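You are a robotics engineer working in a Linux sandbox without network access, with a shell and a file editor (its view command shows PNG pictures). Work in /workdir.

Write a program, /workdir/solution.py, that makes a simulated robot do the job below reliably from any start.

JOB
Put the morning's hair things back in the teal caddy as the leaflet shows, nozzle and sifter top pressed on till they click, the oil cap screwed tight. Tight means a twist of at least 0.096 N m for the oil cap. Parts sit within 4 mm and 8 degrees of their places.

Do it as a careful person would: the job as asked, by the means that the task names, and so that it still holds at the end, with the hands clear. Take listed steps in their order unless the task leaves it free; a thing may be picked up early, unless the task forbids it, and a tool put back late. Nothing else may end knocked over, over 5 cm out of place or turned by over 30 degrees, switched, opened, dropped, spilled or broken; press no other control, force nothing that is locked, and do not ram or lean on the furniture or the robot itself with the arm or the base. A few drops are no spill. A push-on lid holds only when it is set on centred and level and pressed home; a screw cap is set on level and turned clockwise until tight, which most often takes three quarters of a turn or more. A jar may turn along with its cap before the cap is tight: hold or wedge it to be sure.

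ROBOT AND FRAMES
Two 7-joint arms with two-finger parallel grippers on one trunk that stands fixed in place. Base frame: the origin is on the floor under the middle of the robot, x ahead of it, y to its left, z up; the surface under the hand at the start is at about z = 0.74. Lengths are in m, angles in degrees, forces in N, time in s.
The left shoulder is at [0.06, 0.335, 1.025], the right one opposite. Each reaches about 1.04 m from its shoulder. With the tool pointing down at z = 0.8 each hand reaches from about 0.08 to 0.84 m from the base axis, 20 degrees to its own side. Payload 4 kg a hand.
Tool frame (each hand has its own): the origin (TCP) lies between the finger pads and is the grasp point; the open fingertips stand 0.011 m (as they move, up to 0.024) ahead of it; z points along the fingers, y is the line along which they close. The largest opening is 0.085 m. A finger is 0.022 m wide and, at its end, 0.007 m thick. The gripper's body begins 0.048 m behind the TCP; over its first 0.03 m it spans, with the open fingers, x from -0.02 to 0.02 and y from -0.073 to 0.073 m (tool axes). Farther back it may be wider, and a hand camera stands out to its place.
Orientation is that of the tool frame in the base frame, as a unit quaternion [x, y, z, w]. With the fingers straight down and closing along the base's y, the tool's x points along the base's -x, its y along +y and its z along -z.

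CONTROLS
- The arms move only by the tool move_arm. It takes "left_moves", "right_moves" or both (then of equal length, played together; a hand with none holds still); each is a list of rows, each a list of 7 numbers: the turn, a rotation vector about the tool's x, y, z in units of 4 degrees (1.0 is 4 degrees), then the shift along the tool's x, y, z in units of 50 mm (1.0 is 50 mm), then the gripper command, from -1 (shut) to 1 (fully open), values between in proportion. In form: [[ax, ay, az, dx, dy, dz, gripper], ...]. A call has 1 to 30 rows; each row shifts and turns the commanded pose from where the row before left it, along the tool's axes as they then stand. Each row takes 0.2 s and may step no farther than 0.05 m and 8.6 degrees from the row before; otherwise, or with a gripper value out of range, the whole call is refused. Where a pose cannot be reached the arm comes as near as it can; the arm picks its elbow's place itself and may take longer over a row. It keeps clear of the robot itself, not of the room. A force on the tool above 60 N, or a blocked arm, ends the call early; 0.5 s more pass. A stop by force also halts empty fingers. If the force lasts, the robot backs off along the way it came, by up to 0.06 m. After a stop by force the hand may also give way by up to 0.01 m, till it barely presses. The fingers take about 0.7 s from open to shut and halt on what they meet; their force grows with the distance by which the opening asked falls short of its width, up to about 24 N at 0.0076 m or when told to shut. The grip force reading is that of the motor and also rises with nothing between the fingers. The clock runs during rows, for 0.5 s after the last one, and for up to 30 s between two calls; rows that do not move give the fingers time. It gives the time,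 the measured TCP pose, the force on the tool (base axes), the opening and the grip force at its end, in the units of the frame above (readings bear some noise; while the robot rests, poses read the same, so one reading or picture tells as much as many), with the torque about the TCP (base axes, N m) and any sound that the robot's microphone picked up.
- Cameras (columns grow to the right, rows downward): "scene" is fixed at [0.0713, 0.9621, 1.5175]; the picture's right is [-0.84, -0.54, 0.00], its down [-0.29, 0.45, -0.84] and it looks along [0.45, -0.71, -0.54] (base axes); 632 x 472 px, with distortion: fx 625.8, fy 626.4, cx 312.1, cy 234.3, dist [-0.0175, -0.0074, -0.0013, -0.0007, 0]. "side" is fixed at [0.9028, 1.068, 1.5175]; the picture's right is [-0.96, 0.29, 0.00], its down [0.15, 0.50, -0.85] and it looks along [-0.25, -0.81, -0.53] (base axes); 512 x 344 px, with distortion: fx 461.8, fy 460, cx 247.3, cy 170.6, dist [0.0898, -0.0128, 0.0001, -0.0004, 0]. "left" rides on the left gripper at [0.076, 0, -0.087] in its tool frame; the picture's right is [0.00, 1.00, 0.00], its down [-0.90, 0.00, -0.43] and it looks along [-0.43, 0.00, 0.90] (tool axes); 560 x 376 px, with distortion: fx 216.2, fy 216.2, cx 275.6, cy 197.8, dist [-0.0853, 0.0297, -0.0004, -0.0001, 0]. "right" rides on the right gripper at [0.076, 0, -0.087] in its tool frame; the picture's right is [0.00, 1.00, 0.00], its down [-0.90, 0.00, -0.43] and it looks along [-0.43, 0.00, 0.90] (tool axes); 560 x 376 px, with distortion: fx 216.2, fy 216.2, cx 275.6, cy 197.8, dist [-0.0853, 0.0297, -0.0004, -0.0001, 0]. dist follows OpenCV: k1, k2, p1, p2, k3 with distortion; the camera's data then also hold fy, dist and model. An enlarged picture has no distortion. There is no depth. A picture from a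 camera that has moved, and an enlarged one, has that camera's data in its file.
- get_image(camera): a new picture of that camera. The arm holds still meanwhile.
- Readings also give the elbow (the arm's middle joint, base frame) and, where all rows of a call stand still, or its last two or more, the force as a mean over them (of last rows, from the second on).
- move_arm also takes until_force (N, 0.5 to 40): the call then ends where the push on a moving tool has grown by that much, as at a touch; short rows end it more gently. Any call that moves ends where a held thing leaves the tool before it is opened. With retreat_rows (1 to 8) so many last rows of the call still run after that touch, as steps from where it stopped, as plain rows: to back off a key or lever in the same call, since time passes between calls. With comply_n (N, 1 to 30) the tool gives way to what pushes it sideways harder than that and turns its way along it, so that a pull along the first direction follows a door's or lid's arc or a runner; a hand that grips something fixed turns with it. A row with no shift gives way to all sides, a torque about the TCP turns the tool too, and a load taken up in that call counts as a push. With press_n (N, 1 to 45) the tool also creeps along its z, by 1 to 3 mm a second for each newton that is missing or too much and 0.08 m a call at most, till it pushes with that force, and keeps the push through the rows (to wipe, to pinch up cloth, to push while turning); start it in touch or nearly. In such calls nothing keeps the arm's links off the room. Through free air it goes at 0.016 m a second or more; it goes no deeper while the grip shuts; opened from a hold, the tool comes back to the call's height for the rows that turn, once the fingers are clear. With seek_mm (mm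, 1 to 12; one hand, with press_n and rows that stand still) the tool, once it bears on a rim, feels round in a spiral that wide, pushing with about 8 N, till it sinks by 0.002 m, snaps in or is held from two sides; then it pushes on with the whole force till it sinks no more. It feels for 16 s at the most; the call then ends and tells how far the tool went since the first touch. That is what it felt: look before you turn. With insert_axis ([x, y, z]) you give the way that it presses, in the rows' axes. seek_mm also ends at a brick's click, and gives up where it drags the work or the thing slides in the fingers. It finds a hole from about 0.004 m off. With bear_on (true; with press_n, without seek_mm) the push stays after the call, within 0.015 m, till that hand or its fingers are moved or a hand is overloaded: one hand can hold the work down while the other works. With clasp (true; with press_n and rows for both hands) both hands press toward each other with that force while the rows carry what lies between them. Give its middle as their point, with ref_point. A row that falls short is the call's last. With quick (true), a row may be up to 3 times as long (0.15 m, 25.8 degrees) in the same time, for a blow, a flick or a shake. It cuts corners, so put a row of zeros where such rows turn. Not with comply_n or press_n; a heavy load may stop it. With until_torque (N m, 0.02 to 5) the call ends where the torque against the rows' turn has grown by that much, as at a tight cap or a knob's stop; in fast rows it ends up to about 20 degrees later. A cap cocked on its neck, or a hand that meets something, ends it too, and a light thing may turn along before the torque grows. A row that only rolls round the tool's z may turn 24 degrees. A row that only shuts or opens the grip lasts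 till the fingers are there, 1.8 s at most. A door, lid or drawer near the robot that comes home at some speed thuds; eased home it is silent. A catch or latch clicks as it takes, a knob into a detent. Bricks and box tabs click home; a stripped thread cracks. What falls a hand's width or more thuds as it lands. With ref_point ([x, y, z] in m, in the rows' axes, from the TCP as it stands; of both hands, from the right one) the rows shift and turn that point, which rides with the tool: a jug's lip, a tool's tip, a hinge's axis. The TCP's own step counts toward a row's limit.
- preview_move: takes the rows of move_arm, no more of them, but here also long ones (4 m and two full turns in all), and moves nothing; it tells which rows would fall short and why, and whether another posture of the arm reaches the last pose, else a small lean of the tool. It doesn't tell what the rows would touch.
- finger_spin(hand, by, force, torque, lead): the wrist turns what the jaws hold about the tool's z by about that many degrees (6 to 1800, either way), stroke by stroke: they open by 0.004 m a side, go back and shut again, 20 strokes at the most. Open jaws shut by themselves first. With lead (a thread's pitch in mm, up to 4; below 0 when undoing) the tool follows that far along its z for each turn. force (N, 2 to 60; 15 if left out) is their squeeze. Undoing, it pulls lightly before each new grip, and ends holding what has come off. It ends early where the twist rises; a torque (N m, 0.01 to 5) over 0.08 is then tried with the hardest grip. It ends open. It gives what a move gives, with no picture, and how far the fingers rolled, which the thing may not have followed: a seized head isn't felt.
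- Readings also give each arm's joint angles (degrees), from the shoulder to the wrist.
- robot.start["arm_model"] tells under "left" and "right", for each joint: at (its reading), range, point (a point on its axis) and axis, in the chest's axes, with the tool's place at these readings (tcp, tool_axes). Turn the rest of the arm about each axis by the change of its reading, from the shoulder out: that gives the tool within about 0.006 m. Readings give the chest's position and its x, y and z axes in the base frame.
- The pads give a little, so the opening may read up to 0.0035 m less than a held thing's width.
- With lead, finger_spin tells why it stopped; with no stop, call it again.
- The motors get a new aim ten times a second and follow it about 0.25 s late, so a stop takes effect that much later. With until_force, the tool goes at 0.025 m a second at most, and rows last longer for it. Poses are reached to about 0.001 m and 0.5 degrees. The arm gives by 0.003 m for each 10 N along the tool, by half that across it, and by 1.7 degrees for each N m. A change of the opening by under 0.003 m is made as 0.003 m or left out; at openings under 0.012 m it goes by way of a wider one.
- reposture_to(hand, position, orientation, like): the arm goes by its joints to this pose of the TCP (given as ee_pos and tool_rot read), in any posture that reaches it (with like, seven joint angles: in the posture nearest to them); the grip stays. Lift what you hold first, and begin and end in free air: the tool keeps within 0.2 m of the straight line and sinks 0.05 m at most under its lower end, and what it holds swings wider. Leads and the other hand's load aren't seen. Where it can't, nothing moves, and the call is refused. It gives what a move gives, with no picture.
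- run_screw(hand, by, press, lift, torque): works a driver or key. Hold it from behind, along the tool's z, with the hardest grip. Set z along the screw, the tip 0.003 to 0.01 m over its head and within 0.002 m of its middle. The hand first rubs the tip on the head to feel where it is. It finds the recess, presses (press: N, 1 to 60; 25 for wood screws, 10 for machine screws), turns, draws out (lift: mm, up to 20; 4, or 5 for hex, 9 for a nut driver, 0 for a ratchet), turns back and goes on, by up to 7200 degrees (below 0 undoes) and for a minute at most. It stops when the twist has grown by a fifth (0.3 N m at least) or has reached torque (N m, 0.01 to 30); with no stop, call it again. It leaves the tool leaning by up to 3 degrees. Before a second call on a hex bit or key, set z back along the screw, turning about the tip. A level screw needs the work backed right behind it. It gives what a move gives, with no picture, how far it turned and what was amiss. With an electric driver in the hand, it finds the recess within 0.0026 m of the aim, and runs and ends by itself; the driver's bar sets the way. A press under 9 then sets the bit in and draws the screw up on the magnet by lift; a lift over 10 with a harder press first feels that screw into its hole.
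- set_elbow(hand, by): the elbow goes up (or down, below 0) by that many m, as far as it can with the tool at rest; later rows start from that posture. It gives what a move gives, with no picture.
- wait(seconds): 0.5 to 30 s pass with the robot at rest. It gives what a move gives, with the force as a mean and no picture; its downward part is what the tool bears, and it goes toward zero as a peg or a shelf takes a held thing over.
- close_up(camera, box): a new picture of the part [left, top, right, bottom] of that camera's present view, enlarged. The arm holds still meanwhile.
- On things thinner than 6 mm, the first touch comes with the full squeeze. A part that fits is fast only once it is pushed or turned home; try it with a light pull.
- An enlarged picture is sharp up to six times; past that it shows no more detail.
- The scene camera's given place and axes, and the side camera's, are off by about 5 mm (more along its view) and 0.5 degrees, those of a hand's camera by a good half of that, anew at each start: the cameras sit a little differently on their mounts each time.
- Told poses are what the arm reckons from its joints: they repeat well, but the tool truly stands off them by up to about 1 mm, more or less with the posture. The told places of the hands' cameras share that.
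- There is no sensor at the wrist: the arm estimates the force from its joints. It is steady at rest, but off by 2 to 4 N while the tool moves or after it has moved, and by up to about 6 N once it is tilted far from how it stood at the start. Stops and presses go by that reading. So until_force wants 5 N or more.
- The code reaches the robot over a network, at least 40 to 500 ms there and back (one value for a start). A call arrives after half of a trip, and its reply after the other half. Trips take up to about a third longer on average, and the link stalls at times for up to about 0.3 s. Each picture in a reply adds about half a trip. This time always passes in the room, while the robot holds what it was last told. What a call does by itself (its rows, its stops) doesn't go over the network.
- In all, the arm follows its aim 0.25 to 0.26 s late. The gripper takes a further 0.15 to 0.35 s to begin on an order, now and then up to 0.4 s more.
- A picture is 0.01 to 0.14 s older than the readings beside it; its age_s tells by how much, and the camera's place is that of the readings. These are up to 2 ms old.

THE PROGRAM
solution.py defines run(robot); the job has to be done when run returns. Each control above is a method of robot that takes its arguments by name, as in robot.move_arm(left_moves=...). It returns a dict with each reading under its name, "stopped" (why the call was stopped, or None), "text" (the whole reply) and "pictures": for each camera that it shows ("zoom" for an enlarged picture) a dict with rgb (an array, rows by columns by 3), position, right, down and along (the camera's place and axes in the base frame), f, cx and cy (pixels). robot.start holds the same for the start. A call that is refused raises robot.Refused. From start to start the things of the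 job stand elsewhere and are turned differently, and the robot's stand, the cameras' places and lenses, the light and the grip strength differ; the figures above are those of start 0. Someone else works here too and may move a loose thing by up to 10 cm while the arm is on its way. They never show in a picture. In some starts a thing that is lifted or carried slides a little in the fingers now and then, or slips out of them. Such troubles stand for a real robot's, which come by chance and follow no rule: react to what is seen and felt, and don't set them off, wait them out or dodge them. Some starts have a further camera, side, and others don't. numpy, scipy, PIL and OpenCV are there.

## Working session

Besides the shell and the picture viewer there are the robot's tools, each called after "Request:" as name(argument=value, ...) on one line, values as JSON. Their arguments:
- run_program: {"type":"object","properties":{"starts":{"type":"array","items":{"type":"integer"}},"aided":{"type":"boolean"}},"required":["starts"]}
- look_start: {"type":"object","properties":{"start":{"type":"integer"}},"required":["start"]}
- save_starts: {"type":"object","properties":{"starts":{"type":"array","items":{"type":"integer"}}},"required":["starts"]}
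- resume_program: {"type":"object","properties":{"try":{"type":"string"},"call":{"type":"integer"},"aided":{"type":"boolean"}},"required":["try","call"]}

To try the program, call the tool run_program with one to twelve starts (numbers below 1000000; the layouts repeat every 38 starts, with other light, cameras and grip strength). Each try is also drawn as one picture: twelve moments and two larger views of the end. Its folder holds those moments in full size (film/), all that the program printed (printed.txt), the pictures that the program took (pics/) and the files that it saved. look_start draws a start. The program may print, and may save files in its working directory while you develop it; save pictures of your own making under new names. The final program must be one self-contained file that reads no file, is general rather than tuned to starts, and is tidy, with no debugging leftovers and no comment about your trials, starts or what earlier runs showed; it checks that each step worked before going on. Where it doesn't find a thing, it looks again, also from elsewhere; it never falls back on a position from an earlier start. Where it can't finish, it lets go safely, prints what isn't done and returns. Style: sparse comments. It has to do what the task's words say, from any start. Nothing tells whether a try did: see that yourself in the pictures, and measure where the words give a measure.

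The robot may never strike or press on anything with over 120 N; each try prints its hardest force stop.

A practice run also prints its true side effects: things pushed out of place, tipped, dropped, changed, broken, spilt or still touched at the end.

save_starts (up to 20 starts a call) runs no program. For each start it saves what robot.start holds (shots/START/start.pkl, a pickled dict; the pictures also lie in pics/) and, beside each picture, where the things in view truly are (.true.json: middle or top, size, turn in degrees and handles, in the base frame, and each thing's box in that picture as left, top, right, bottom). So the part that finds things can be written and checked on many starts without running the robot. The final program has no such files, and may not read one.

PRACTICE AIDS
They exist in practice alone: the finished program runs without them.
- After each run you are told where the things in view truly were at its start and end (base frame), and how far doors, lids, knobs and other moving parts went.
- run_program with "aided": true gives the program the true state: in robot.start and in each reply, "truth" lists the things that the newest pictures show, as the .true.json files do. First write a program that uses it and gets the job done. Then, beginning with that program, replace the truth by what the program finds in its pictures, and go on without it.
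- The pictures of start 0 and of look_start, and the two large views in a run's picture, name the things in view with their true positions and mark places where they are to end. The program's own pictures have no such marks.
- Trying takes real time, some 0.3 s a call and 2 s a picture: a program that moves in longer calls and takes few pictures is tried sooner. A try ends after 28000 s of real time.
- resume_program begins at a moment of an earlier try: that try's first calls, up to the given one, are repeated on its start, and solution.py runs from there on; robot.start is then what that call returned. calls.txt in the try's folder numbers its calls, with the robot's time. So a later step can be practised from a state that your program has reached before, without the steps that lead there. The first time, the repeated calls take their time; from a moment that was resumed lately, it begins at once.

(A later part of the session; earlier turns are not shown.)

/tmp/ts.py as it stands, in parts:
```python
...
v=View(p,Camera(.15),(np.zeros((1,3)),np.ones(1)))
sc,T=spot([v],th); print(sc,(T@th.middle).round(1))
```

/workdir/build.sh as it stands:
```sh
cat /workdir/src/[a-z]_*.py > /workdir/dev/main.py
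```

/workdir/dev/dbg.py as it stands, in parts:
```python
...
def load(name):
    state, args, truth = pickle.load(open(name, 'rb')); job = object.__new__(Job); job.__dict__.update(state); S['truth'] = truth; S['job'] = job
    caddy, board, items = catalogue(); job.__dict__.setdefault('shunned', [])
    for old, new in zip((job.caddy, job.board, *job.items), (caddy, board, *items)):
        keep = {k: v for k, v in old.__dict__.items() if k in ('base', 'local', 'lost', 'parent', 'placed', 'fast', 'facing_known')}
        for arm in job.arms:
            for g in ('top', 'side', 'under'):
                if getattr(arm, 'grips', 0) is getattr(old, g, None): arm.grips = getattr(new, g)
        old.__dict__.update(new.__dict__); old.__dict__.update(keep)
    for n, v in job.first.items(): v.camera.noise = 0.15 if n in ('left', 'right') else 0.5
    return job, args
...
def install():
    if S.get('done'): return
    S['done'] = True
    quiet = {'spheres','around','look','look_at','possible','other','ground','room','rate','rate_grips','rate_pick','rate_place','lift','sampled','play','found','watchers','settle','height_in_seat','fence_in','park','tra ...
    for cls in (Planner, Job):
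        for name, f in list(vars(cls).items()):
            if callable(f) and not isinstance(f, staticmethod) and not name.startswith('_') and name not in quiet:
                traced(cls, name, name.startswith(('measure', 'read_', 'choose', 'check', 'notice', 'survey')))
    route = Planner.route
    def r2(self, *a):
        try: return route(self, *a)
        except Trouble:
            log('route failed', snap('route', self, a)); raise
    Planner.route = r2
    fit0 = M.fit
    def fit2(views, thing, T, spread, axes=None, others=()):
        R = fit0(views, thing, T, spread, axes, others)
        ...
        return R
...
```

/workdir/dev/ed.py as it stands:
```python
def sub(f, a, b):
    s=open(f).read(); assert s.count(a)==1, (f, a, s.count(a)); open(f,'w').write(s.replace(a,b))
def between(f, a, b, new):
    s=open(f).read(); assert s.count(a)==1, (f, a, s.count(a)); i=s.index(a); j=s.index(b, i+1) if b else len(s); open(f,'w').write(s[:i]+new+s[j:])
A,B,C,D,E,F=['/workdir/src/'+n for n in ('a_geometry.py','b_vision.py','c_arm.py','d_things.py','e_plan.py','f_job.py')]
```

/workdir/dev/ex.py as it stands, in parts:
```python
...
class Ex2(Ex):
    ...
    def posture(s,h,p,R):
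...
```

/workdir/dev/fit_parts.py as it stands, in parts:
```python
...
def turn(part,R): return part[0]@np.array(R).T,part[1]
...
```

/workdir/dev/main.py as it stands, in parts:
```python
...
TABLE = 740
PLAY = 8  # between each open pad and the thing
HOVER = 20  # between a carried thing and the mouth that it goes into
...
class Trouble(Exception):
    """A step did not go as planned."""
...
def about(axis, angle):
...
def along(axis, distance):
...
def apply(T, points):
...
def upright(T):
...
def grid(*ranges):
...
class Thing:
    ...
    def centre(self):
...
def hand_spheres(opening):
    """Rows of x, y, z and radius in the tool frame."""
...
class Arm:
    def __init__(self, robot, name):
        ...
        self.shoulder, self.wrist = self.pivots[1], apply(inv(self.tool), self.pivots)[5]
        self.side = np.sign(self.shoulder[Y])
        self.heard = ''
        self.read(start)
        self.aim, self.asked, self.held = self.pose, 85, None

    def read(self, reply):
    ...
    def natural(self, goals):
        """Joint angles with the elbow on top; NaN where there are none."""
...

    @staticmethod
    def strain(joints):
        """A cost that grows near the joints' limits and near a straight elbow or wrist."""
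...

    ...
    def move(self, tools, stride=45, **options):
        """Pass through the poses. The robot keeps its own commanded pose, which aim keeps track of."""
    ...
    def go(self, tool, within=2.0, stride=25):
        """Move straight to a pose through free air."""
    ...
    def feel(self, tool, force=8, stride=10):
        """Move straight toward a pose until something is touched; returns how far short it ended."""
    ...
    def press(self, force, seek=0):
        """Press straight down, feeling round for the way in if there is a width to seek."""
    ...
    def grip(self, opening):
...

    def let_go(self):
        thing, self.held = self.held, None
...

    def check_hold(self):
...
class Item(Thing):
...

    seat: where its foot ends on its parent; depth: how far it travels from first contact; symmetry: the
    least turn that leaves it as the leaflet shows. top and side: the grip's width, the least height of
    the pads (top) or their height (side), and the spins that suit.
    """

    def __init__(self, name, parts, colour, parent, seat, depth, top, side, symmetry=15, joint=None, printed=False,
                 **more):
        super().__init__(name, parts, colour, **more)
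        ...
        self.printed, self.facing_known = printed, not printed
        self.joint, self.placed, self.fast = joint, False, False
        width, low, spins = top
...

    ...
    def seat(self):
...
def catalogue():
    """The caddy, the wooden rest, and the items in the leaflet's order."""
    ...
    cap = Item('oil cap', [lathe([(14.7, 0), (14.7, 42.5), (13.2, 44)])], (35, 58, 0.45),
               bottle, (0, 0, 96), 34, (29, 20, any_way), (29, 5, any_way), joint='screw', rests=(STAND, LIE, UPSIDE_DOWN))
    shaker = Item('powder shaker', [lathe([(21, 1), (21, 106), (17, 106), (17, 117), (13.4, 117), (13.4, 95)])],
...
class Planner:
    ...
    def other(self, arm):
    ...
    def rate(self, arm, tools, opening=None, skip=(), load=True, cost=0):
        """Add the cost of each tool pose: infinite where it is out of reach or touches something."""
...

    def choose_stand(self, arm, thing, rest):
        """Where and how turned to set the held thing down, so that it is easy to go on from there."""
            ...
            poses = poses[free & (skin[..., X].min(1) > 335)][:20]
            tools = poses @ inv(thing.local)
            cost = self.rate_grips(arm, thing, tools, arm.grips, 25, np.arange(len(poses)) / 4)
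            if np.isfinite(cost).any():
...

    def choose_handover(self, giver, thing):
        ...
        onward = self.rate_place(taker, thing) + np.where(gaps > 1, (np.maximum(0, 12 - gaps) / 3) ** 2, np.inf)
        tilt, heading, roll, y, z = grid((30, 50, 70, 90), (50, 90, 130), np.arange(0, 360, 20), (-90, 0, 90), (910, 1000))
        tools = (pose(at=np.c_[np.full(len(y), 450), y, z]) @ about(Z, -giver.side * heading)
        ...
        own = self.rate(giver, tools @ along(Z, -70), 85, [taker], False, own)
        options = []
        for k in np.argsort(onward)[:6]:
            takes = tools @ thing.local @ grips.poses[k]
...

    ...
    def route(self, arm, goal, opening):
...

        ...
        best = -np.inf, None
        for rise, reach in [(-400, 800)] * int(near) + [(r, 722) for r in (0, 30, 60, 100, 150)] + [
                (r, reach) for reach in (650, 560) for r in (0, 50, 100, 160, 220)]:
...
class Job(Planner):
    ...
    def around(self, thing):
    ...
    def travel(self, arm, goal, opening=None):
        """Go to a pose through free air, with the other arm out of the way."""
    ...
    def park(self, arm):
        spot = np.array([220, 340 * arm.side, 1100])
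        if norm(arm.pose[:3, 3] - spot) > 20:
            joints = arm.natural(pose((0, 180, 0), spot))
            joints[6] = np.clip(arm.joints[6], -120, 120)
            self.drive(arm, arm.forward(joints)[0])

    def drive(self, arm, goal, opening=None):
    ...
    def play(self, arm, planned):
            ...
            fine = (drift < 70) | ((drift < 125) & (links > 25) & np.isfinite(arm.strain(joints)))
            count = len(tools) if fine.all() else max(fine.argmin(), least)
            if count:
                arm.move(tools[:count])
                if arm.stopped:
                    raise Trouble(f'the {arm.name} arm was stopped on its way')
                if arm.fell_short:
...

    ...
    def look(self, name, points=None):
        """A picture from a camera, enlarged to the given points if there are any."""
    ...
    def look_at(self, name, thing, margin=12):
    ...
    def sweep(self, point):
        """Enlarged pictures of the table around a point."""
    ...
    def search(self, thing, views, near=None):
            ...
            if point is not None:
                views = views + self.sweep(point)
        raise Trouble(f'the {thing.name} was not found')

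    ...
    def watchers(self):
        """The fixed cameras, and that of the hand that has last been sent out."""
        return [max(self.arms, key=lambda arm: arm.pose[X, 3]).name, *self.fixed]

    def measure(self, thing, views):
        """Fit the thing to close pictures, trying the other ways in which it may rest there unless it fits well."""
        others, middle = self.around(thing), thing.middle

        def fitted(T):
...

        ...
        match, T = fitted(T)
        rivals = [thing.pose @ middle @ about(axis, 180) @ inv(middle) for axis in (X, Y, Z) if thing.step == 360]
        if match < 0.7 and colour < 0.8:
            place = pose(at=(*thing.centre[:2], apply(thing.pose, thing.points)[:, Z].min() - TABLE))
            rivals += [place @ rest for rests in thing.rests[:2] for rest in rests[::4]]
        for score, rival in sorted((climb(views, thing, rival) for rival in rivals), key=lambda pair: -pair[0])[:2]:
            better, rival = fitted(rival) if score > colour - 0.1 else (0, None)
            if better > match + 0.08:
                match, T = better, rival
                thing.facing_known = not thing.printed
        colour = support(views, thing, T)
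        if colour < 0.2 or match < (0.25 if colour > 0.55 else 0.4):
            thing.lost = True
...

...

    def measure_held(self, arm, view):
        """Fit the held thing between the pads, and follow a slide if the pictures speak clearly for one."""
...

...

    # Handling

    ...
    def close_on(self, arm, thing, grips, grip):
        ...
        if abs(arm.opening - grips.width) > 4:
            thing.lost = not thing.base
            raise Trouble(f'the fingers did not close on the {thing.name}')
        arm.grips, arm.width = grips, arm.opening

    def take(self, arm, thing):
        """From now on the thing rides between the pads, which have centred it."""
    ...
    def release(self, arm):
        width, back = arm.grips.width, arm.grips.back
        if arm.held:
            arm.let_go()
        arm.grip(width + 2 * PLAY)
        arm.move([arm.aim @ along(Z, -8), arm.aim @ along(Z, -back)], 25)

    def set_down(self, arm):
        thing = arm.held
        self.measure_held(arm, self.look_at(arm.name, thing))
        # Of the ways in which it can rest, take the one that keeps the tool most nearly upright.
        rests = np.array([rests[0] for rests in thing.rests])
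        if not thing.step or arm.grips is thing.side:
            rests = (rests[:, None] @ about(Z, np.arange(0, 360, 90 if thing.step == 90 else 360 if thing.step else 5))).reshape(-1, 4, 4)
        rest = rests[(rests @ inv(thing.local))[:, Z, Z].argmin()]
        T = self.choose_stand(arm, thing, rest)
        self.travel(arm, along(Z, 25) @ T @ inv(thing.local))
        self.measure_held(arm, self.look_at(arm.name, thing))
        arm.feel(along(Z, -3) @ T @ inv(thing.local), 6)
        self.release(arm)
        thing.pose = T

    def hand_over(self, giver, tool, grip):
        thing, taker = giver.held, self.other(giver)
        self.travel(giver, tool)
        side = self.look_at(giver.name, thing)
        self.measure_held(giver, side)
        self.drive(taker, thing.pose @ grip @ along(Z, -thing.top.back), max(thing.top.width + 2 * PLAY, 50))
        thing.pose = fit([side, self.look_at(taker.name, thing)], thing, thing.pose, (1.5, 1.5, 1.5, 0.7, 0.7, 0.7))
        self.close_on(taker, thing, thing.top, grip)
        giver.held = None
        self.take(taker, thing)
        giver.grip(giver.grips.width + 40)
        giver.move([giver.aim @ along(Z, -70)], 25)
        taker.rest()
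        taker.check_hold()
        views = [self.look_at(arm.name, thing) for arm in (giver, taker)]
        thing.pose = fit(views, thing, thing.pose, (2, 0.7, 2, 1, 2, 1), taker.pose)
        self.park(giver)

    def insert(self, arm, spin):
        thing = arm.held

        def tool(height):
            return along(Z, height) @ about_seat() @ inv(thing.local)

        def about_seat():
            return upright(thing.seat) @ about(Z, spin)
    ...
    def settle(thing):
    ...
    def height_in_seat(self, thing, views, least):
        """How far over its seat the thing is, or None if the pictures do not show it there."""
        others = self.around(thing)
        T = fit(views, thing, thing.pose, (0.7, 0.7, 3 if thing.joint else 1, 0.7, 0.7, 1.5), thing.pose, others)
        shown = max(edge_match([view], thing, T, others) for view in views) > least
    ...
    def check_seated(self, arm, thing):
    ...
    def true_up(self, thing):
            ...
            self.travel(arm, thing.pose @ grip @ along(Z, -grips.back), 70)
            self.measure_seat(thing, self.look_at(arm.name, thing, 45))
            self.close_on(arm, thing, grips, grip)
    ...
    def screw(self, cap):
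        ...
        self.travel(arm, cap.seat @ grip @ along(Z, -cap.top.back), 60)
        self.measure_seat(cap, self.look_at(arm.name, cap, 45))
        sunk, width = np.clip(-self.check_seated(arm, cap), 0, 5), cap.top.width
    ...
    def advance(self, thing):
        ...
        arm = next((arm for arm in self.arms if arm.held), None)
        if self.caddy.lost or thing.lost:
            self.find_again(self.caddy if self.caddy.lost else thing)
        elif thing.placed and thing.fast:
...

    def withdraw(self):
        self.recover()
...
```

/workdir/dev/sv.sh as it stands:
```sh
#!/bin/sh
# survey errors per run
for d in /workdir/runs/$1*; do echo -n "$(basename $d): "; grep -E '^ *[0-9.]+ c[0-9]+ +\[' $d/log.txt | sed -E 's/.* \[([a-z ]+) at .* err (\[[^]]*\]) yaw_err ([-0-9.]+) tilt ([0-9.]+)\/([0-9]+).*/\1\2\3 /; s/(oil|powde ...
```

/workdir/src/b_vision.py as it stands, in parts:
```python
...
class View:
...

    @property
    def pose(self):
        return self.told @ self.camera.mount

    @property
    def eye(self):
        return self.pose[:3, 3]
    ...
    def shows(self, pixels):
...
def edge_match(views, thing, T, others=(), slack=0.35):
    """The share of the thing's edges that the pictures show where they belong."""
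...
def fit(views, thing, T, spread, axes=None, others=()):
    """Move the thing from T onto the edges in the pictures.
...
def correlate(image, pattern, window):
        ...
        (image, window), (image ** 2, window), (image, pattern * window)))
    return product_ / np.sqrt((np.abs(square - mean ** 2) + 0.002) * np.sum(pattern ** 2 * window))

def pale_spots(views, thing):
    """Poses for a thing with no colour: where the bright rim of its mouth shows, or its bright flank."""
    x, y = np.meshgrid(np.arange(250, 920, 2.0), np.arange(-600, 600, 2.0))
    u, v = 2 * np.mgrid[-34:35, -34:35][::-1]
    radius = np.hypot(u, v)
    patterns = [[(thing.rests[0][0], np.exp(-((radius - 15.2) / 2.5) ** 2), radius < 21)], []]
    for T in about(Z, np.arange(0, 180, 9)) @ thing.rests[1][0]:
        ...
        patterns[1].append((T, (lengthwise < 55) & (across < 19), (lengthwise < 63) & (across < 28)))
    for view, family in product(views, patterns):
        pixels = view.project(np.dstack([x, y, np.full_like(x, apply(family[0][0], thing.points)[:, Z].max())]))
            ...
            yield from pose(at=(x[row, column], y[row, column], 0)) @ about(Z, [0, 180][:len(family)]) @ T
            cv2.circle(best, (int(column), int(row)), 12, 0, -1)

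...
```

```bash
cd /workdir; PYTHONPATH=dev:$PYTHONPATH python - <<'EOF'
from ed import *
sub(B,"+ 0.002) *","+ 0.0002) *")
sub(B,"product(views, patterns):","product(views, patterns[:1 + thing.lost]):")
sub(B,"np.arange(250, 920, 2.0), np.arange(-600, 600, 2.0)","np.arange(250, 920, 1.5), np.arange(-600, 600, 1.5)")
sub(B,"2 * np.mgrid[-34:35, -34:35][::-1]","1.5 * np.mgrid[-45:46, -45:46][::-1]")
sub(B,"radius < 21)]","radius < 24)]")
sub(B,"int(row)), 12, 0, -1)","int(row)), 15, 0, -1)")
sub(F,'''                views = views + self.sweep(point)
''','''                thing.lost, views = True, views + self.sweep(point)
''')
EOF
sh build.sh; sed -i 's/^sc,T=spot(\[v\],th)/th.lost=True; t0=time.time(); sc,T=spot([v],th); print(time.time()-t0)/' /tmp/ts.py; python /tmp/ts.py
```

```text
0:0.66 e2 1.3s | 1:0.58 e2 1.1s | 2:0.54 e8 2.2s | 3:*0.43 e196 2.0s | 4:0.62 e4 1.2s | 5:0.57 e3 1.5s | 6:0.59 e4 0.9s | 7:0.43 e9 1.4s | 8:0.60 e5 1.0s | 9:0.63 e2 1.3s | 10:*0.48 e19 1.0s | 11:0.60 e4 0.9s | 12:0.56 e14 1.1s | 13:0.64 e2 1.0s | 14:0.46 e4 1.0s | 15:0.54 e5 1.0s | 16:0.75 e8 1.0s | 17:0.66 e4 1.0s | 18:0.48 e2 1.3s | 19:0.55 e3 1.1s | 20:0.62 e6 1.1s | 21:0.61 e2 1.2s | 22:0.52 e5 1.0s | 23:0.54 e9 1.4s | 24:0.60 e4 1.0s | 25:*0.58 e18 0.9s | 26:0.61 e2 1.2s | 27:0.62 e4 1.1s | 28:0.71 e5 1.0s | 29:0.73 e9 1.0s | 30:*0.38 e433 1.3s | 31:0.55 e12 1.2s | 32:0.65 e11 0.9s | 33:0.61 e1 1.2s | 34:0.72 e3 1.1s | 35:0.66 e1 1.0s | 36:0.45 e4 1.7s | 37:0.66 e9 1.0s
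2.255676746368408
0.7348117596713519 [[   0.     0.     1.   638.5]
 [  -1.     0.     0.  -151.5]
 [   0.    -1.     0.   761. ]
 [   0.     0.     0.     1. ]]
```

```bash
cd /workdir; PYTHONPATH=dev:$PYTHONPATH python - <<'EOF'
from ed import *
# park
sub(C,"        self.side = np.sign(self.shoulder[Y])\n","        self.side = np.sign(self.shoulder[Y])\n        self.home = np.array([330, 340 * self.side, 1150])\n")
sub(C,"    @property\n    def clicked","    @property\n    def away(self):\n        return norm(self.pose[:3, 3] - self.home)\n\n    @property\n    def clicked")
between(F,"        spot = np.array([220, 340","            joints[6] =","        if arm.away > 20:\n            joints = arm.natural(pose((0, 180, 0), arm.home))\n")
sub(F,"max(self.arms, key=lambda arm: arm.pose[X, 3]).name","max(self.arms, key=lambda arm: arm.away).name")
sub(F,'''            count = len(tools) if fine.all() else max(fine.argmin(), least)
''','''            count = len(tools) if fine.all() else max(fine.argmin(), least)
            if least and links[:count].min() < min(0, links[0] - 5):
                arm.untwist()
                return False
''')
sub(C,"    def let_go(self):",'''    def untwist(self):
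        """Rise into free air and take up the natural posture."""
        self.move([along(Z, max(0, 1000 - self.aim[Z, 3])) @ self.aim], 25)
        self.read(self.robot.reposture_to(
            hand=self.name, position=list(self.pose[:3, 3] / 1000), like=list(np.nan_to_num(self.natural(self.pose))),
            orientation=list(Rotation.from_matrix(self.pose[:3, :3]).as_quat())))
        self.aim = self.pose
        self.check_hold()

    def let_go(self):''')

# measure rivals
between(F,"        rivals = [thing.pose @ middle","            better, rival = fitted",'''        place = pose(at=(*thing.centre[:2], apply(thing.pose, thing.points)[:, Z].min() - TABLE))
        rivals = []
        if thing.step == 360:
            heading = np.degrees(np.arctan2(-T[X, Z], T[Y, Z]))
            rivals += [place @ about(Z, heading + way) @ rests[0] for rests in thing.rests for way in (0, 180)]
        if match < 0.7 and colour < 0.8:
            rivals += [place @ rest for rests in thing.rests[:2] for rest in rests[::4]]
        for score, rival in sorted((climb(views, thing, rival) for rival in rivals), key=lambda pair: -pair[0])[:3]:
''')
sub(F,"        others, middle = self.around(thing), thing.middle\n","        others = self.around(thing)\n")

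# seat and insertion
between(F,"    def measure_held(self","    # Handling",'''    def views_of_held(self, arm, view=None):
        return [view or self.look_at(arm.name, arm.held)] + [self.look_at(name, arm.held, 35) for name in self.fixed]

    def measure_held(self, arm, views):
        """Fit the held thing between the pads, and follow a slide if the pictures speak clearly for one."""
        thing, others = arm.held, self.around(arm.held)
        poses = [fit(views, thing, thing.pose, (s, 0.4, s, 0.4, s, 0.6), arm.pose, others) for s in (1, 4)]
        steady, slid = (edge_match(views + views[:1], thing, T, others) for T in poses)
        thing.pose = poses[int(slid > steady + 0.05)]

    def measure_seat(self, thing, views):
        """Fit the caddy to the first of these close pictures, and the thing's parent in it to all of them."""
        caddy, parent = self.caddy, thing.parent
        caddy.pose = fit(views[:1], caddy, caddy.pose, (2, 2, 0.6, 0.05, 0.05, 0.3), thing.seat, self.around(caddy))
        if edge_match(views[:1], caddy, caddy.pose, self.around(caddy)) < 0.3:
            caddy.lost = True
            raise Trouble('the caddy is not where it was')
        if parent is not caddy:
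            T = upright(parent.pose)
            parent.pose = fit(views, parent, T, (0.6, 0.6, 0.2, 0.15, 0.15, 1), T, self.around(parent))

''')
s=open(F).read()
s=s.replace("self.measure_held(arm, self.look_at(arm.name, thing))","self.measure_held(arm, self.views_of_held(arm))")
s=s.replace("self.measure_seat(thing, self.look_at(arm.name, thing, 45))","self.measure_seat(thing, [self.look_at(arm.name, thing, 45)])")
s=s.replace("self.measure_seat(cap, self.look_at(arm.name, cap, 45))","self.measure_seat(cap, [self.look_at(arm.name, cap, 45)])")
open(F,'w').write(s)
sub(F,"            thing.lost = not thing.base\n","            thing.lost = not thing.placed\n")
between(F,"    def set_down(self, arm):","    @staticmethod\n    def settle",'''    def set_down(self, arm):
        thing = arm.held
        self.measure_held(arm, self.views_of_held(arm))
        # Of the ways in which it can rest, take the one that keeps the tool most nearly upright.
        rests = np.array([rests[0] @ about(Z, spin) for rests in thing.rests[:3 if thing.step < 360 else 2]
                          for spin in range(0, 360, thing.step or 5)])
        rest = rests[(rests @ inv(thing.local))[:, Z, Z].argmin()]
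        # Where the fingers stand out below it, it has to fall the last bit.
        hand = hand_spheres(arm.opening)
        fall = max(0, TABLE + 2 - np.min(apply(rest @ inv(thing.local), hand[:, :3])[:, Z] - hand[:, 3]))
        T = self.choose_stand(arm, thing, rest, fall)
        self.travel(arm, along(Z, 25 + fall) @ T @ inv(thing.local))
        self.measure_held(arm, self.views_of_held(arm))
        arm.feel(along(Z, fall or -3) @ T @ inv(thing.local), 6)
        self.release(arm)
        thing.pose = T

    def hand_over(self, giver, tool, grip):
        thing, taker = giver.held, self.other(giver)
        self.travel(giver, tool)
        views = self.views_of_held(giver)
        self.measure_held(giver, views)
        self.drive(taker, thing.pose @ grip @ along(Z, -thing.top.back), max(thing.top.width + 2 * PLAY, 50))
        views = [views[0], self.look_at(taker.name, thing)]
        thing.pose = fit(views, thing, thing.pose, (1.5, 1.5, 1.5, 0.7, 0.7, 5))
        if edge_match(views[1:], thing, thing.pose) < 0.3:
            thing.lost = True
            raise Trouble(f'the {thing.name} is not held as it was thought to be')
        self.close_on(taker, thing, thing.top, grip)
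        giver.held = None
        self.take(taker, thing)
        giver.grip(giver.grips.width + 40)
        giver.move([giver.aim @ along(Z, -70)], 25)
        taker.rest()
        taker.check_hold()
        views = [self.look_at(arm.name, thing) for arm in (giver, taker)]
        thing.pose = fit(views, thing, thing.pose, (2, 0.7, 2, 1, 2, 1), taker.pose)
        giver.move([giver.aim @ along(Z, -50)], 25)
        self.park(giver)

    def insert(self, arm, spin):
        thing = arm.held

        def tool(height):
            return along(Z, height) @ upright(thing.seat) @ about(Z, spin) @ inv(thing.local)

        self.travel(arm, tool(thing.depth + HOVER))
        for height in HOVER, 8:
            arm.go(tool(thing.depth + height))
            mouth = apply(thing.seat, np.transpose(grid((-45, 45), (-45, 45), (thing.snug,))))
            foot = apply(thing.pose, thing.skin[thing.skin[:, Z] < 90])
            views = self.views_of_held(arm, self.look(arm.name, np.vstack([mouth, foot])))
            self.measure_seat(thing, views)
            self.measure_held(arm, views)
        arm.heard = ''
        if not self.lower(arm, tool(0)):
            arm.move([tool(thing.depth + HOVER)], 15)
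            raise Trouble(f'the {thing.name} did not go in')
        self.release(arm)
        thing.pose = upright(thing.seat) @ about(Z, spin)
        self.settle(thing)
        thing.fast |= thing.joint == 'click' and arm.clicked
        self.check_seated(arm, thing)

    @staticmethod
    def lower(arm, tool):
        """Bring the held thing down on its seat, where the tool will be at this pose; returns whether it went in."""
        thing = arm.held

        def short():
            return arm.pose[Z, 3] - tool[Z, 3]

        # A screw cap that catches on the nozzle is tried a little to each side; the rest feel round on the rim.
        angles, radii = grid(np.arange(0, 360, 60), [1.3, 2.6])
        asides = pose(at=apply(about(Z, angles + 23 * radii), [(1, 0, 0)])[:, 0] * radii[:, None])[np.argsort(radii)]
        for aside in [np.eye(4), *asides][:None if thing.joint == 'screw' else 1]:
            arm.go(aside @ along(Z, thing.snug + 4) @ tool, 0.5)
            arm.feel(aside @ along(Z, -2) @ tool, 7, 6)
            if short() < thing.snug - 3:
                break
        if thing.joint == 'click':
            if not arm.clicked:
                arm.press(26, 3 * (short() > 4))
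            return arm.clicked or short() < thing.snug - 2
        if short() > 4 and thing.joint is None:
            arm.press(10, 3)
        for _ in range(3):
            if 4 < short() < thing.snug - 3:
                arm.feel(along(Z, -short() - 2) @ arm.aim, 10, 6)
        return short() < (thing.snug - 3 if thing.joint else 4)

''')
sub(D,'''    seat: where its foot ends on its parent; depth: how far it travels from first contact; symmetry: the
    least turn that leaves it as the leaflet shows. top and side: the grip's width, the least height of
    the pads (top) or their height (side), and the spins that suit.''',
'''    seat: where its foot ends on its parent; depth: how far it overlaps the parent there, and snug: how
    much of that is a close fit; symmetry: the least turn that leaves it as the leaflet shows. top and
    side: the grip's width, the least height of the pads (top) or their height (side), and the spins that suit.''')
sub(D,"printed=False,\n                 **more):","printed=False,\n                 snug=None, **more):")
sub(D,"        self.joint, self.placed, self.fast = joint, False, False","        self.joint, self.snug, self.placed, self.fast = joint, snug or depth, False, False")
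sub(D,"joint='screw', rests","joint='screw', snug=15,\n               rests")

sub(E,"def choose_stand(self, arm, thing, rest):","def choose_stand(self, arm, thing, rest, fall):")
sub(E,"            tools = poses @ inv(thing.local)\n","            tools = along(Z, fall) @ poses @ inv(thing.local)\n")
between(E,"        tilt, heading, roll, y, z = grid(","        options = []\n        for k in np.argsort(onward)",'''        tilt, heading, roll, y, (x, z) = grid((30, 50, 70, 90), (50, 90, 130), range(0, 360, 20), (-90, 0, 90), range(4))
        tools = (pose(at=np.c_[x, y, z]) @ about(Z, -giver.side * heading) @ about(Y, 180 - tilt) @ about(Z, roll))
        # A low place well over the table is best, in case the thing slips.
        nearest = apply(tools @ thing.local, thing.skin)[..., X].min(1)
        own = self.rate(giver, tools, skip=[taker], cost=(z - 860) / 30 + np.maximum(0, 460 - nearest) / 30)
        own = self.rate(giver, tools @ along(Z, -120), 85, [taker], False, own)
''')
sub(E,"        tilt, heading, roll, y, (x, z) = grid((30, 50, 70, 90), (50, 90, 130), range(0, 360, 20), (-90, 0, 90), range(4))\n        tools = (pose(at=np.c_[x, y, z]) @ about(Z, -giver.side * heading) @ about(Y, 180 - tilt) @ about(Z, roll))",
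"        tilt, heading, roll, x, y, z = grid((30, 50, 70, 90), (50, 90, 130), range(0, 360, 20),\n                                            (450, 530), (-90, 0, 90), (860, 920, 1000))\n        tools = pose(at=np.c_[x, y, z]) @ about(Z, -giver.side * heading) @ about(Y, 180 - tilt) @ about(Z, roll)")
sub(E,"[(-400, 800)] * int(near)","[(-400, 800)] * int(near or arm.held is not None)")
sub(F,'''        if self.caddy.lost or thing.lost:
''','''        if thing.lost and arm:
            self.set_down(arm)
        elif self.caddy.lost or thing.lost:
''')
between(F,"            if arm.held:\n                spot = np.array([420","    def withdraw",'''            if arm.held:
                arm.feel(along(Z, TABLE - arm.aim[Z, 3]) @ arm.aim)
                self.release(arm)

''')
EOF
sh build.sh; cat dev/solution_dbg.py
```

```text
import sys
sys.path.insert(0, '/workdir/dev')
from dbg import run
```

```bash
cd /workdir; PYTHONPATH=dev:$PYTHONPATH python - <<'EOF'
from ed import *
sub(F,'''        rests = np.array([rests[0] @ about(Z, spin) for rests in thing.rests[:3 if thing.step < 360 else 2]
                          for spin in range(0, 360, thing.step or 5)])
''','''        rests = np.vstack([rests[0] @ about(Z, np.arange(0, 360, thing.step or 5)) for rests in thing.rests])
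''')
between(F,"        angles, radii = grid(np.arange(0, 360, 60)","            arm.go(aside @",'''        asides = [about(Z, a) @ along(X, r) @ about(Z, -a) for r in (1.3, 2.6) for a in range(0, 360, 60)]
        for aside in [np.eye(4)] + asides * (thing.joint == 'screw'):
''')
sub(F,'''        self.release(arm)
        thing.pose = upright(thing.seat) @ about(Z, spin)
''','''        height = max(thing.pose[Z, 3] - thing.seat[Z, 3], 0) if thing.joint and not arm.clicked else 0
        self.release(arm)
        thing.pose = upright(thing.seat) @ about(Z, spin) @ along(Z, height)
''')
sub(F,"edge_match(views[1:], thing, thing.pose) < 0.3","edge_match(views[1:], thing, thing.pose) < 0.25")
between(C,"        self.read(self.robot.reposture_to(","        self.aim = self.pose\n        self.check_hold()",'''        turn, like = Rotation.from_matrix(self.pose[:3, :3]).as_quat(), np.nan_to_num(self.natural(self.pose))
        self.read(self.robot.reposture_to(hand=self.name, position=(self.pose[:3, 3] / 1000).tolist(),
                                          orientation=turn.tolist(), like=like.tolist()))
''')
sub('/workdir/dev/dbg.py',"    for n, v in job.first.items(): v.camera.noise","    for arm in job.arms: arm.home = np.array([330, 340 * arm.side, 1150])\n    for n, v in job.first.items(): v.camera.noise")
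sub('/workdir/dev/dbg.py',"'settle','height_in_seat',","'settle','height_in_seat','views_of_held',")
EOF
sh build.sh; cp dev/solution_dbg.py solution.py; python -c "import sys; sys.path.insert(0,'dev'); import dbg; dbg.catalogue()"; python -m pyflakes dev/main.py
```

```text
python3.13: No module named pyflakes
```

Request:
run_program(starts=[2,5,11,4,13,24,20,25], aided=true)

```text
start 2: the program ran to its end; ended at 723 s after 419 calls; force stops 0; side effects: none; picture: runs/019_start2/film.png
truly, at the start (base frame, m): hair care caddy middle [0.623, 0.164, 0.774], turned -10.0 degrees; coconut oil bottle middle [0.646, 0.316, 0.794], turned -37.0 degrees; powder shaker middle [0.675, -0.06, 0.798], turned -133.0 degrees; hair band jar middle [0.706, 0.025, 0.769], turned 176.0 degrees; small hairbrush middle [0.461, -0.139, 0.752], turned -73.0 degrees; wide-tooth comb middle [0.624, 0.458, 0.759], turned -100.0 degrees; dripper nozzle middle [0.487, 0.419, 0.748], turned 64.0 degrees; oil cap middle [0.416, 0.293, 0.762], turned 142.0 degrees; sifter top middle [0.391, 0.158, 0.75], turned -76.0 degrees; wooden rest middle [0.62, 0.436, 0.748], turned -100.0 degrees; medium heated roller middle [0.538, 0.61, 0.771], turned 90.0 degrees; large heated roller middle [0.608, 0.61, 0.771], turned 90.0 degrees; heater lead middle [0.631, 0.575, 0.743]; small heated roller middle [0.678, 0.61, 0.771], turned 90.0 degrees; large heated roller middle [0.538, 0.68, 0.771], turned 90.0 degrees; small heated roller middle [0.608, 0.68, 0.771], turned 90.0 degrees
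truly, at the end (base frame, m): hair care caddy middle [0.622, 0.165, 0.774], turned -11.0 degrees; coconut oil bottle middle [0.536, 0.15, 0.808], turned -13.0 degrees; powder shaker middle [0.698, 0.12, 0.812], turned -11.0 degrees; hair band jar middle [0.616, 0.131, 0.783], turned -118.0 degrees; small hairbrush middle [0.585, 0.21, 0.839], turned -11.0 degrees; wide-tooth comb middle [0.683, 0.197, 0.841], turned -10.0 degrees; oil cap middle [0.536, 0.15, 0.867], turned 100.0 degrees; sifter top middle [0.698, 0.12, 0.869], turned 3.0 degrees
Trying again: the fingers did not close on the comb.
Trying again: the fingers did not close on the comb.
Everything is back in the caddy.
sim 723 s, real 1109 s, calls 419

start 5: the program ran to its end; ended at 711 s after 365 calls; force stops 0; side effects: none; picture: runs/019_start5/film.png
truly, at the start (base frame, m): hair care caddy middle [0.732, -0.053, 0.774], turned -3.0 degrees; coconut oil bottle middle [0.754, 0.102, 0.794], turned 176.0 degrees; powder shaker middle [0.537, -0.05, 0.798], turned 71.0 degrees; hair band jar middle [0.461, -0.103, 0.769], turned -162.0 degrees; small hairbrush middle [0.754, -0.276, 0.752], turned -123.0 degrees; wide-tooth comb middle [0.735, 0.379, 0.759], turned -99.0 degrees; dripper nozzle middle [0.573, 0.246, 0.754], turned -80.0 degrees; oil cap middle [0.736, 0.174, 0.762], turned -52.0 degrees; sifter top middle [0.59, -0.209, 0.75], turned -35.0 degrees
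truly, at the end (base frame, m): hair care caddy middle [0.73, -0.05, 0.774], turned -6.0 degrees; coconut oil bottle middle [0.645, -0.072, 0.808], turned 173.0 degrees; powder shaker middle [0.809, -0.088, 0.812], turned -3.0 degrees; hair band jar middle [0.727, -0.084, 0.783], turned 133.0 degrees; small hairbrush middle [0.689, -0.009, 0.839], turned -12.0 degrees; wide-tooth comb middle [0.789, -0.015, 0.841], turned -6.0 degrees; dripper nozzle middle [0.645, -0.072, 0.87], turned -162.0 degrees; oil cap middle [0.645, -0.072, 0.867], turned -75.0 degrees; sifter top middle [0.809, -0.088, 0.869], turned -96.0 degrees
Everything is back in the caddy.
sim 711 s, real 1040 s, calls 365

start 11: the program ran to its end; ended at 553 s after 338 calls; force stops 0; side effects: none; picture: runs/019_start11/film.png
truly, at the start (base frame, m): hair care caddy middle [0.698, 0.246, 0.774], turned -91.0 degrees; coconut oil bottle middle [0.613, -0.028, 0.794], turned -90.0 degrees; powder shaker middle [0.454, 0.07, 0.798], turned -98.0 degrees; hair band jar middle [0.715, 0.059, 0.769], turned 61.0 degrees; small hairbrush middle [0.566, -0.145, 0.752], turned -80.0 degrees; wide-tooth comb middle [0.638, 0.484, 0.759], turned -80.0 degrees; dripper nozzle middle [0.596, 0.031, 0.754], turned -31.0 degrees; oil cap middle [0.53, 0.361, 0.762], turned -1.0 degrees; sifter top middle [0.722, -0.252, 0.75], turned 33.0 degrees
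truly, at the end (base frame, m): hair care caddy middle [0.698, 0.246, 0.774], turned -91.0 degrees; coconut oil bottle middle [0.67, 0.329, 0.808], turned -94.0 degrees; powder shaker middle [0.666, 0.165, 0.812], turned -93.0 degrees; hair band jar middle [0.665, 0.247, 0.783], turned 44.0 degrees; small hairbrush middle [0.737, 0.291, 0.839], turned -92.0 degrees; wide-tooth comb middle [0.47, 0.09, 0.743], turned 0.0 degrees; dripper nozzle middle [0.67, 0.329, 0.869], turned -5.0 degrees; oil cap middle [0.67, 0.329, 0.867], turned -19.0 degrees; sifter top middle [0.666, 0.165, 0.869], turned 121.0 degrees
Trying again: neither hand can get at the comb.
Trying again: neither hand can get at the comb.
Trying again: neither hand can get at the comb.
Trying again: neither hand can get at the comb.
Trying again: neither hand can get at the comb.
Trying again: neither hand can get at the comb.
Trying again: neither hand can get at the comb.
Giving up: neither hand can get at the comb.
Not done: comb.
sim 553 s, real 841 s, calls 338

start 4: the program ran to its end; ended at 682 s after 355 calls; force stops 0; side effects: none; picture: runs/019_start4/film.png
truly, at the start (base frame, m): hair care caddy middle [0.673, 0.02, 0.774], turned -90.0 degrees; coconut oil bottle middle [0.531, 0.024, 0.794], turned -150.0 degrees; powder shaker middle [0.778, 0.024, 0.798], turned -93.0 degrees; hair band jar middle [0.697, -0.318, 0.769], turned 72.0 degrees; small hairbrush middle [0.664, -0.206, 0.752], turned -71.0 degrees; wide-tooth comb middle [0.632, 0.308, 0.759], turned -113.0 degrees; dripper nozzle middle [0.649, 0.243, 0.76], turned -166.0 degrees; oil cap middle [0.784, 0.118, 0.762], turned 32.0 degrees; sifter top middle [0.535, -0.07, 0.75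], turned -79.0 degrees; wooden rest middle [0.623, 0.287, 0.748], turned -113.0 degrees; medium heated roller middle [0.638, 0.51, 0.771], turned 90.0 degrees
truly, at the end (base frame, m): hair care caddy middle [0.673, 0.02, 0.774], turned -90.0 degrees; coconut oil bottle middle [0.643, 0.102, 0.808], turned -91.0 degrees; powder shaker middle [0.644, -0.062, 0.812], turned -90.0 degrees; hair band jar middle [0.639, 0.021, 0.783], turned 117.0 degrees; small hairbrush middle [0.71, 0.065, 0.839], turned -90.0 degrees; wide-tooth comb middle [0.715, -0.033, 0.841], turned -91.0 degrees; dripper nozzle middle [0.643, 0.102, 0.869], turned 164.0 degrees; oil cap middle [0.643, 0.102, 0.867], turned 16.0 degrees; sifter top middle [0.644, -0.062, 0.869], turned -65.0 degrees
Everything is back in the caddy.
sim 682 s, real 1002 s, calls 355

start 13: the program ran to its end; ended at 563 s after 365 calls; force stops 0; side effects: none; picture: runs/019_start13/film.png
truly, at the start (base frame, m): hair care caddy middle [0.485, -0.092, 0.774], turned 42.0 degrees; coconut oil bottle middle [0.515, 0.119, 0.794], turned 104.0 degrees; powder shaker middle [0.714, -0.042, 0.798], turned -162.0 degrees; hair band jar middle [0.52, -0.295, 0.769], turned 94.0 degrees; small hairbrush middle [0.672, -0.362, 0.752], turned -81.0 degrees; wide-tooth comb middle [0.657, 0.231, 0.759], turned -86.0 degrees; dripper nozzle middle [0.731, 0.189, 0.76], turned 161.0 degrees; oil cap middle [0.429, 0.095, 0.762], turned -91.0 degrees; sifter top middle [0.619, -0.452, 0.75], turned 150.0 degrees; wooden rest middle [0.658, 0.208, 0.748], turned -86.0 degrees; medium heated roller middle [0.538, 0.41, 0.771], turned 90.0 degrees
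truly, at the end (base frame, m): hair care caddy middle [0.485, -0.092, 0.774], turned 42.0 degrees; coconut oil bottle middle [0.444, -0.17, 0.808], turned 40.0 degrees; powder shaker middle [0.567, -0.06, 0.812], turned 42.0 degrees; hair band jar middle [0.507, -0.117, 0.783], turned -20.0 degrees; small hairbrush middle [0.427, -0.095, 0.839], turned 43.0 degrees; wide-tooth comb middle [0.498, -0.023, 0.841], turned 43.0 degrees; dripper nozzle middle [0.444, -0.17, 0.869], turned 110.0 degrees; oil cap middle [0.444, -0.17, 0.867], turned -124.0 degrees; sifter top middle [0.567, -0.06, 0.869], turned -168.0 degrees; medium heated roller middle [0.538, 0.41, 0.771], turned 90.0 degrees
Everything is back in the caddy.
sim 563 s, real 861 s, calls 365

start 24: the program ran to its end; ended at 593 s after 412 calls; force stops 0; side effects: none; picture: runs/019_start24/film.png
truly, at the start (base frame, m): hair care caddy middle [0.747, 0.107, 0.774], turned 94.0 degrees; coconut oil bottle middle [0.65, 0.336, 0.794], turned 170.0 degrees; powder shaker middle [0.629, 0.0, 0.798], turned 86.0 degrees; hair band jar middle [0.509, 0.007, 0.769], turned -107.0 degrees; small hairbrush middle [0.642, -0.104, 0.752], turned -67.0 degrees; wide-tooth comb middle [0.657, 0.454, 0.759], turned -86.0 degrees; dripper nozzle middle [0.784, 0.293, 0.754], turned 97.0 degrees; oil cap middle [0.582, 0.298, 0.762], turned 74.0 degrees; sifter top middle [0.513, 0.116, 0.75], turned 88.0 degrees; wooden rest middle [0.658, 0.431, 0.748], turned -86.0 degrees; medium heated roller middle [0.638, 0.61, 0.771], turned 90.0 degrees; large heated roller middle [0.708, 0.61, 0.771], turned 90.0 degrees; heater lead middle [0.731, 0.575, 0.743]; large heated roller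 middle [0.638, 0.68, 0.771], turned 90.0 degrees
truly, at the end (base frame, m): hair care caddy middle [0.747, 0.106, 0.774], turned 94.0 degrees; coconut oil bottle middle [0.782, 0.027, 0.808], turned -87.0 degrees; powder shaker middle [0.772, 0.19, 0.812], turned 93.0 degrees; hair band jar middle [0.781, 0.109, 0.783], turned -88.0 degrees; small hairbrush middle [0.713, 0.059, 0.839], turned 97.0 degrees; wide-tooth comb middle [0.702, 0.158, 0.841], turned 94.0 degrees; dripper nozzle middle [0.782, 0.027, 0.869], turned 39.0 degrees; oil cap middle [0.782, 0.027, 0.867], turned 108.0 degrees; sifter top middle [0.772, 0.19, 0.869], turned 165.0 degrees
Everything is back in the caddy.
sim 593 s, real 961 s, calls 412

start 20: the program ran to its end; ended at 530 s after 350 calls; force stops 0; side effects: none; picture: runs/019_start20/film.png
truly, at the start (base frame, m): hair care caddy middle [0.679, -0.07, 0.774], turned -98.0 degrees; coconut oil bottle middle [0.816, -0.05, 0.794], turned -176.0 degrees; powder shaker middle [0.538, -0.155, 0.798], turned 144.0 degrees; hair band jar middle [0.435, -0.172, 0.769], turned -79.0 degrees; small hairbrush middle [0.753, -0.298, 0.752], turned -104.0 degrees; wide-tooth comb middle [0.592, 0.231, 0.759], turned -90.0 degrees; dripper nozzle middle [0.508, -0.066, 0.754], turned -125.0 degrees; oil cap middle [0.61, 0.102, 0.762], turned 95.0 degrees; sifter top middle [0.53, 0.04, 0.75], turned 45.0 degrees; wooden rest middle [0.591, 0.208, 0.748], turned -90.0 degrees; medium heated roller middle [0.638, 0.46, 0.771], turned 90.0 degrees; large heated roller middle [0.708, 0.46, 0.771], turned 90.0 degrees; heater lead middle [0.731, 0.425, 0.743]
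truly, at the end (base frame, m): hair care caddy middle [0.678, -0.072, 0.774], turned -97.0 degrees; coconut oil bottle middle [0.659, 0.014, 0.808], turned -99.0 degrees; powder shaker middle [0.639, -0.15, 0.812], turned -97.0 degrees; hair band jar middle [0.645, -0.067, 0.783], turned -86.0 degrees; small hairbrush middle [0.721, -0.031, 0.839], turned -98.0 degrees; wide-tooth comb middle [0.592, 0.231, 0.759], turned -90.0 degrees; dripper nozzle middle [0.659, 0.014, 0.87], turned -96.0 degrees; oil cap middle [0.659, 0.014, 0.867], turned 101.0 degrees; sifter top middle [0.639, -0.15, 0.869], turned 38.0 degrees
Trying again: the right hand did not get where it was sent.
Trying again: the right hand did not get where it was sent.
Trying again: the oil bottle did not go in.
Trying again: neither hand can get at the comb.
Trying again: neither hand can get at the comb.
Trying again: neither hand can get at the comb.
Trying again: neither hand can get at the comb.
Trying again: neither hand can get at the comb.
Trying again: neither hand can get at the comb.
Trying again: neither hand can get at the comb.
Giving up: neither hand can get at the comb.
Not done: comb.
sim 530 s, real 839 s, calls 350

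start 25: the program ran to its end; ended at 784 s after 413 calls; force stops 0; side effects: none; picture: runs/019_start25/film.png
truly, at the start (base frame, m): hair care caddy middle [0.624, 0.071, 0.774], turned -77.0 degrees; coconut oil bottle middle [0.701, 0.277, 0.794], turned 108.0 degrees; powder shaker middle [0.741, -0.128, 0.798], turned 119.0 degrees; hair band jar middle [0.785, 0.002, 0.769], turned 148.0 degrees; small hairbrush middle [0.63, -0.261, 0.752], turned -102.0 degrees; wide-tooth comb middle [0.762, 0.435, 0.759], turned -94.0 degrees; dripper nozzle middle [0.758, 0.165, 0.754], turned 130.0 degrees; oil cap middle [0.554, 0.304, 0.762], turned -114.0 degrees; sifter top middle [0.576, -0.17, 0.75], turned -98.0 degrees
truly, at the end (base frame, m): hair care caddy middle [0.623, 0.071, 0.774], turned -77.0 degrees; coconut oil bottle middle [0.576, 0.145, 0.808], turned 100.0 degrees; powder shaker middle [0.612, -0.015, 0.812], turned -75.0 degrees; hair band jar middle [0.591, 0.063, 0.783], turned 130.0 degrees; small hairbrush middle [0.651, 0.123, 0.839], turned -84.0 degrees; wide-tooth comb middle [0.677, 0.027, 0.841], turned -77.0 degrees; dripper nozzle middle [0.576, 0.145, 0.869], turned 108.0 degrees; oil cap middle [0.576, 0.145, 0.867], turned -132.0 degrees; sifter top middle [0.612, -0.015, 0.869], turned -78.0 degrees
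Trying again: the fingers did not close on the oil cap.
Everything is back in the caddy.
sim 784 s, real 1164 s, calls 413
```

```bash
cd /workdir; for t in 11 20; do a=$(grep "put comb" runs/019_start$t/log.txt | head -1 | awk '{print substr($2,2)}'); echo == $t; sh dev/lg.sh 019_start$t $a 500 | head -32; done; sh dev/sv.sh 019_start20
```

```text
== 11
c301 fit hairbrush moved [-0.7 0.1 0.1] [1. -0. -1.4] match [0.53] 112_hairbrush
c301 = check_seated 0.13 [hairbrush at [736. 291.2 838.5] err [-1. 0.2 -0.5] yaw_err 0.7 tilt 0.0/0]
c301 = put None [hairbrush at [736. 291.2 838.5] err [-1. 0.2 -0.5] yaw_err 0.7 tilt 0.0/0]
c301 put comb 
c301 choose_pick comb [550.9 480.5 759. ] 096_choose_pick
c301 = choose_pick (44.10,left,Grips,[-0. -14.8 62. ])
c302 > left=8 -> [547.8 480.5 868.7] o=85.1 F=[0.5 2.3 0.2] q=[-4 38 22 89 -16 56 21] 
c305 fit comb moved [0.7 -1.7 -1.5] [2.7 0.6 -0.9] match [0.97] 113_comb
c305 fit comb moved [-0.7 -1.8 -1.5] [2.8 0. -0.8] match [0.98] 114_comb
c305 = measure None [comb at [637.4 484.3 760.8] err [-0.6 0.3 1.8] yaw_err -0.7 tilt 87.3/90]
c305 choose_pick comb [549.7 479. 756.6] 099_choose_pick
c305 = choose_pick (44.03,left,Grips,[-0. -14.8 62. ])
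c306 > left=2 -> [606.5 489.2 838.4] o=70.4 F=[0.4 0.1 0.6] q=[-6 45 20 80 -19 55 22] 
c307 fit comb moved [-0.1 0.3 0.1] [-0.5 -0.1 -0.1] match [0.96, 0.92] 115_comb
c307 fit comb moved [-0.1 -2.2 -0.1] [1. -0.1 -1.3] match [0.95, 0.93] 116_comb
c307 = measure None [comb at [637.5 484.4 760.5] err [-0.5 0.4 1.5] yaw_err -0.6 tilt 87.8/90]
c308 > left=1 -> [607.6 490.1 831.4] o=38.4 F=[0.2 0.9 0.7] q=[-6 46 20 80 -19 55 21] 
c309 > left=1 -> [608.3 489.4 826.8] o=38.1 F=[0. 0.7 1.1] q=[-6 47 20 80 -19 55 21] 
c310 > left=6 until_force=8 -> [610.5 489.1 774.1] o=38.1 F=[-0.9 0.8 0.9] q=[-7 52 18 81 -20 49 22] 
c311 > left=1 -> [610.5 489. 774.1] o=22.1 F=[0. 0.3 0.6] q=[-7 52 18 81 -20 49 22] 
c312 > left=3 -> [610.6 489. 799.2] o=22.1 F=[-0.3 1.1 0.5] q=[-7 49 18 80 -19 52 22] 
c312 choose_handover left comb 101_choose_handover
c312 = choose_handover None
c312 set_down left 
c315 fit comb moved [-0.2 2.5 -0.4] [-2.6 0.3 0.1] match [0.88, 0.64, 0.7] 117_comb
c315 fit comb moved [-0.2 2.6 -0.4] [-2.8 0.3 0.1] match [0.9, 0.62, 0.76] 118_comb
c315 choose_stand left comb [0. -87.5 743. ] 7.13 103_choose_stand
c315 = choose_stand [460. 2.5 743. ]
c316 > left=27 -> [460.4 65.7 790.7] o=22.1 F=[-0.1 1.4 0.7] q=[57 46 36 98 -31 48 -98] 
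c319 fit comb moved [0.4 -0.1 -1. ] [0.7 -0.2 -0.1] match [0.91, 0.93, 0.6] 119_comb
c319 fit comb moved [0.4 0. -1.2] [0.7 -0.2 -0.1] match [0.93, 0.93, 0.6] 120_comb
c320 > left=3 until_force=6 -> [460.2 65.4 765.2] o=22.1 F=[-0.1 -0.3 0.3] q=[55 48 34 99 -33 44 -96] 
== 20
c347 fit hairbrush moved [-0.7 -0.1 -0.4] [-0.2 -0.1 0. ] match [0.49] 121_hairbrush
c347 = check_seated -0.43 [hairbrush at [720.7 -30.6 839.1] err [-0.3 0.4 0.1] yaw_err 1.0 tilt 0.0/0]
c347 = put None [hairbrush at [720.7 -30.6 839.1] err [-0.3 0.4 0.1] yaw_err 1.0 tilt 0.0/0]
c347 put comb 
c347 choose_pick comb [505.1 240.9 759. ] 109_choose_pick
c347 = choose_pick (inf,left,Grips,[-0. -9.2 58.7])
c347 raised Trouble neither hand can get at the comb
c348 > left=1 -> [704.8 -29.5 967.3] o=76.5 F=[-0.9 -0.3 0.4] q=[33 56 6 32 1 78 -24] 
c349 > left=3 -> [692.3 -28.2 1015.6] o=76.5 F=[-0.2 0.5 -0.7] q=[34 54 6 28 1 84 -24] 
c349 choose_pick comb [505.1 240.9 759. ] 110_choose_pick
c349 = choose_pick (inf,left,Grips,[-0. -9.2 58.7])
c349 raised Trouble neither hand can get at the comb
c349 choose_pick comb [505.1 240.9 759. ] 111_choose_pick
c349 = choose_pick (inf,left,Grips,[-0. -9.2 58.7])
c349 raised Trouble neither hand can get at the comb
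c349 choose_pick comb [505.1 240.9 759. ] 112_choose_pick
c349 = choose_pick (inf,left,Grips,[-0. -9.2 58.7])
c349 raised Trouble neither hand can get at the comb
c349 choose_pick comb [505.1 240.9 759. ] 113_choose_pick
c349 = choose_pick (inf,left,Grips,[-0. -9.2 58.7])
c349 raised Trouble neither hand can get at the comb
c349 choose_pick comb [505.1 240.9 759. ] 114_choose_pick
c349 = choose_pick (inf,left,Grips,[-0. -9.2 58.7])
c349 raised Trouble neither hand can get at the comb
c349 choose_pick comb [505.1 240.9 759. ] 115_choose_pick
c349 = choose_pick (inf,left,Grips,[-0. -9.2 58.7])
c349 raised Trouble neither hand can get at the comb
c349 choose_pick comb [505.1 240.9 759. ] 116_choose_pick
c349 = choose_pick (inf,left,Grips,[-0. -9.2 58.7])
c349 raised Trouble neither hand can get at the comb
c349 withdraw 
c350 > left=14 -> [329.6 339.6 1150. ] o=76.5 F=[0.4 0.4 0.8] q=[12 -6 12 93 1 93 -26] 
019_start20: caddy[0 0 1]0 rest[0 1 -5 ]0 bottle[1 0 0 ]89 nozzle[-1 0 0]0 cap[1 0 0 ]0 shaker[0 0 1 ]-144 sifter top[0 0 0 ]0 jar[0 -1 0 ]0 hairbrush[1 -1 0]0 comb[0 0 0 ]0 
```

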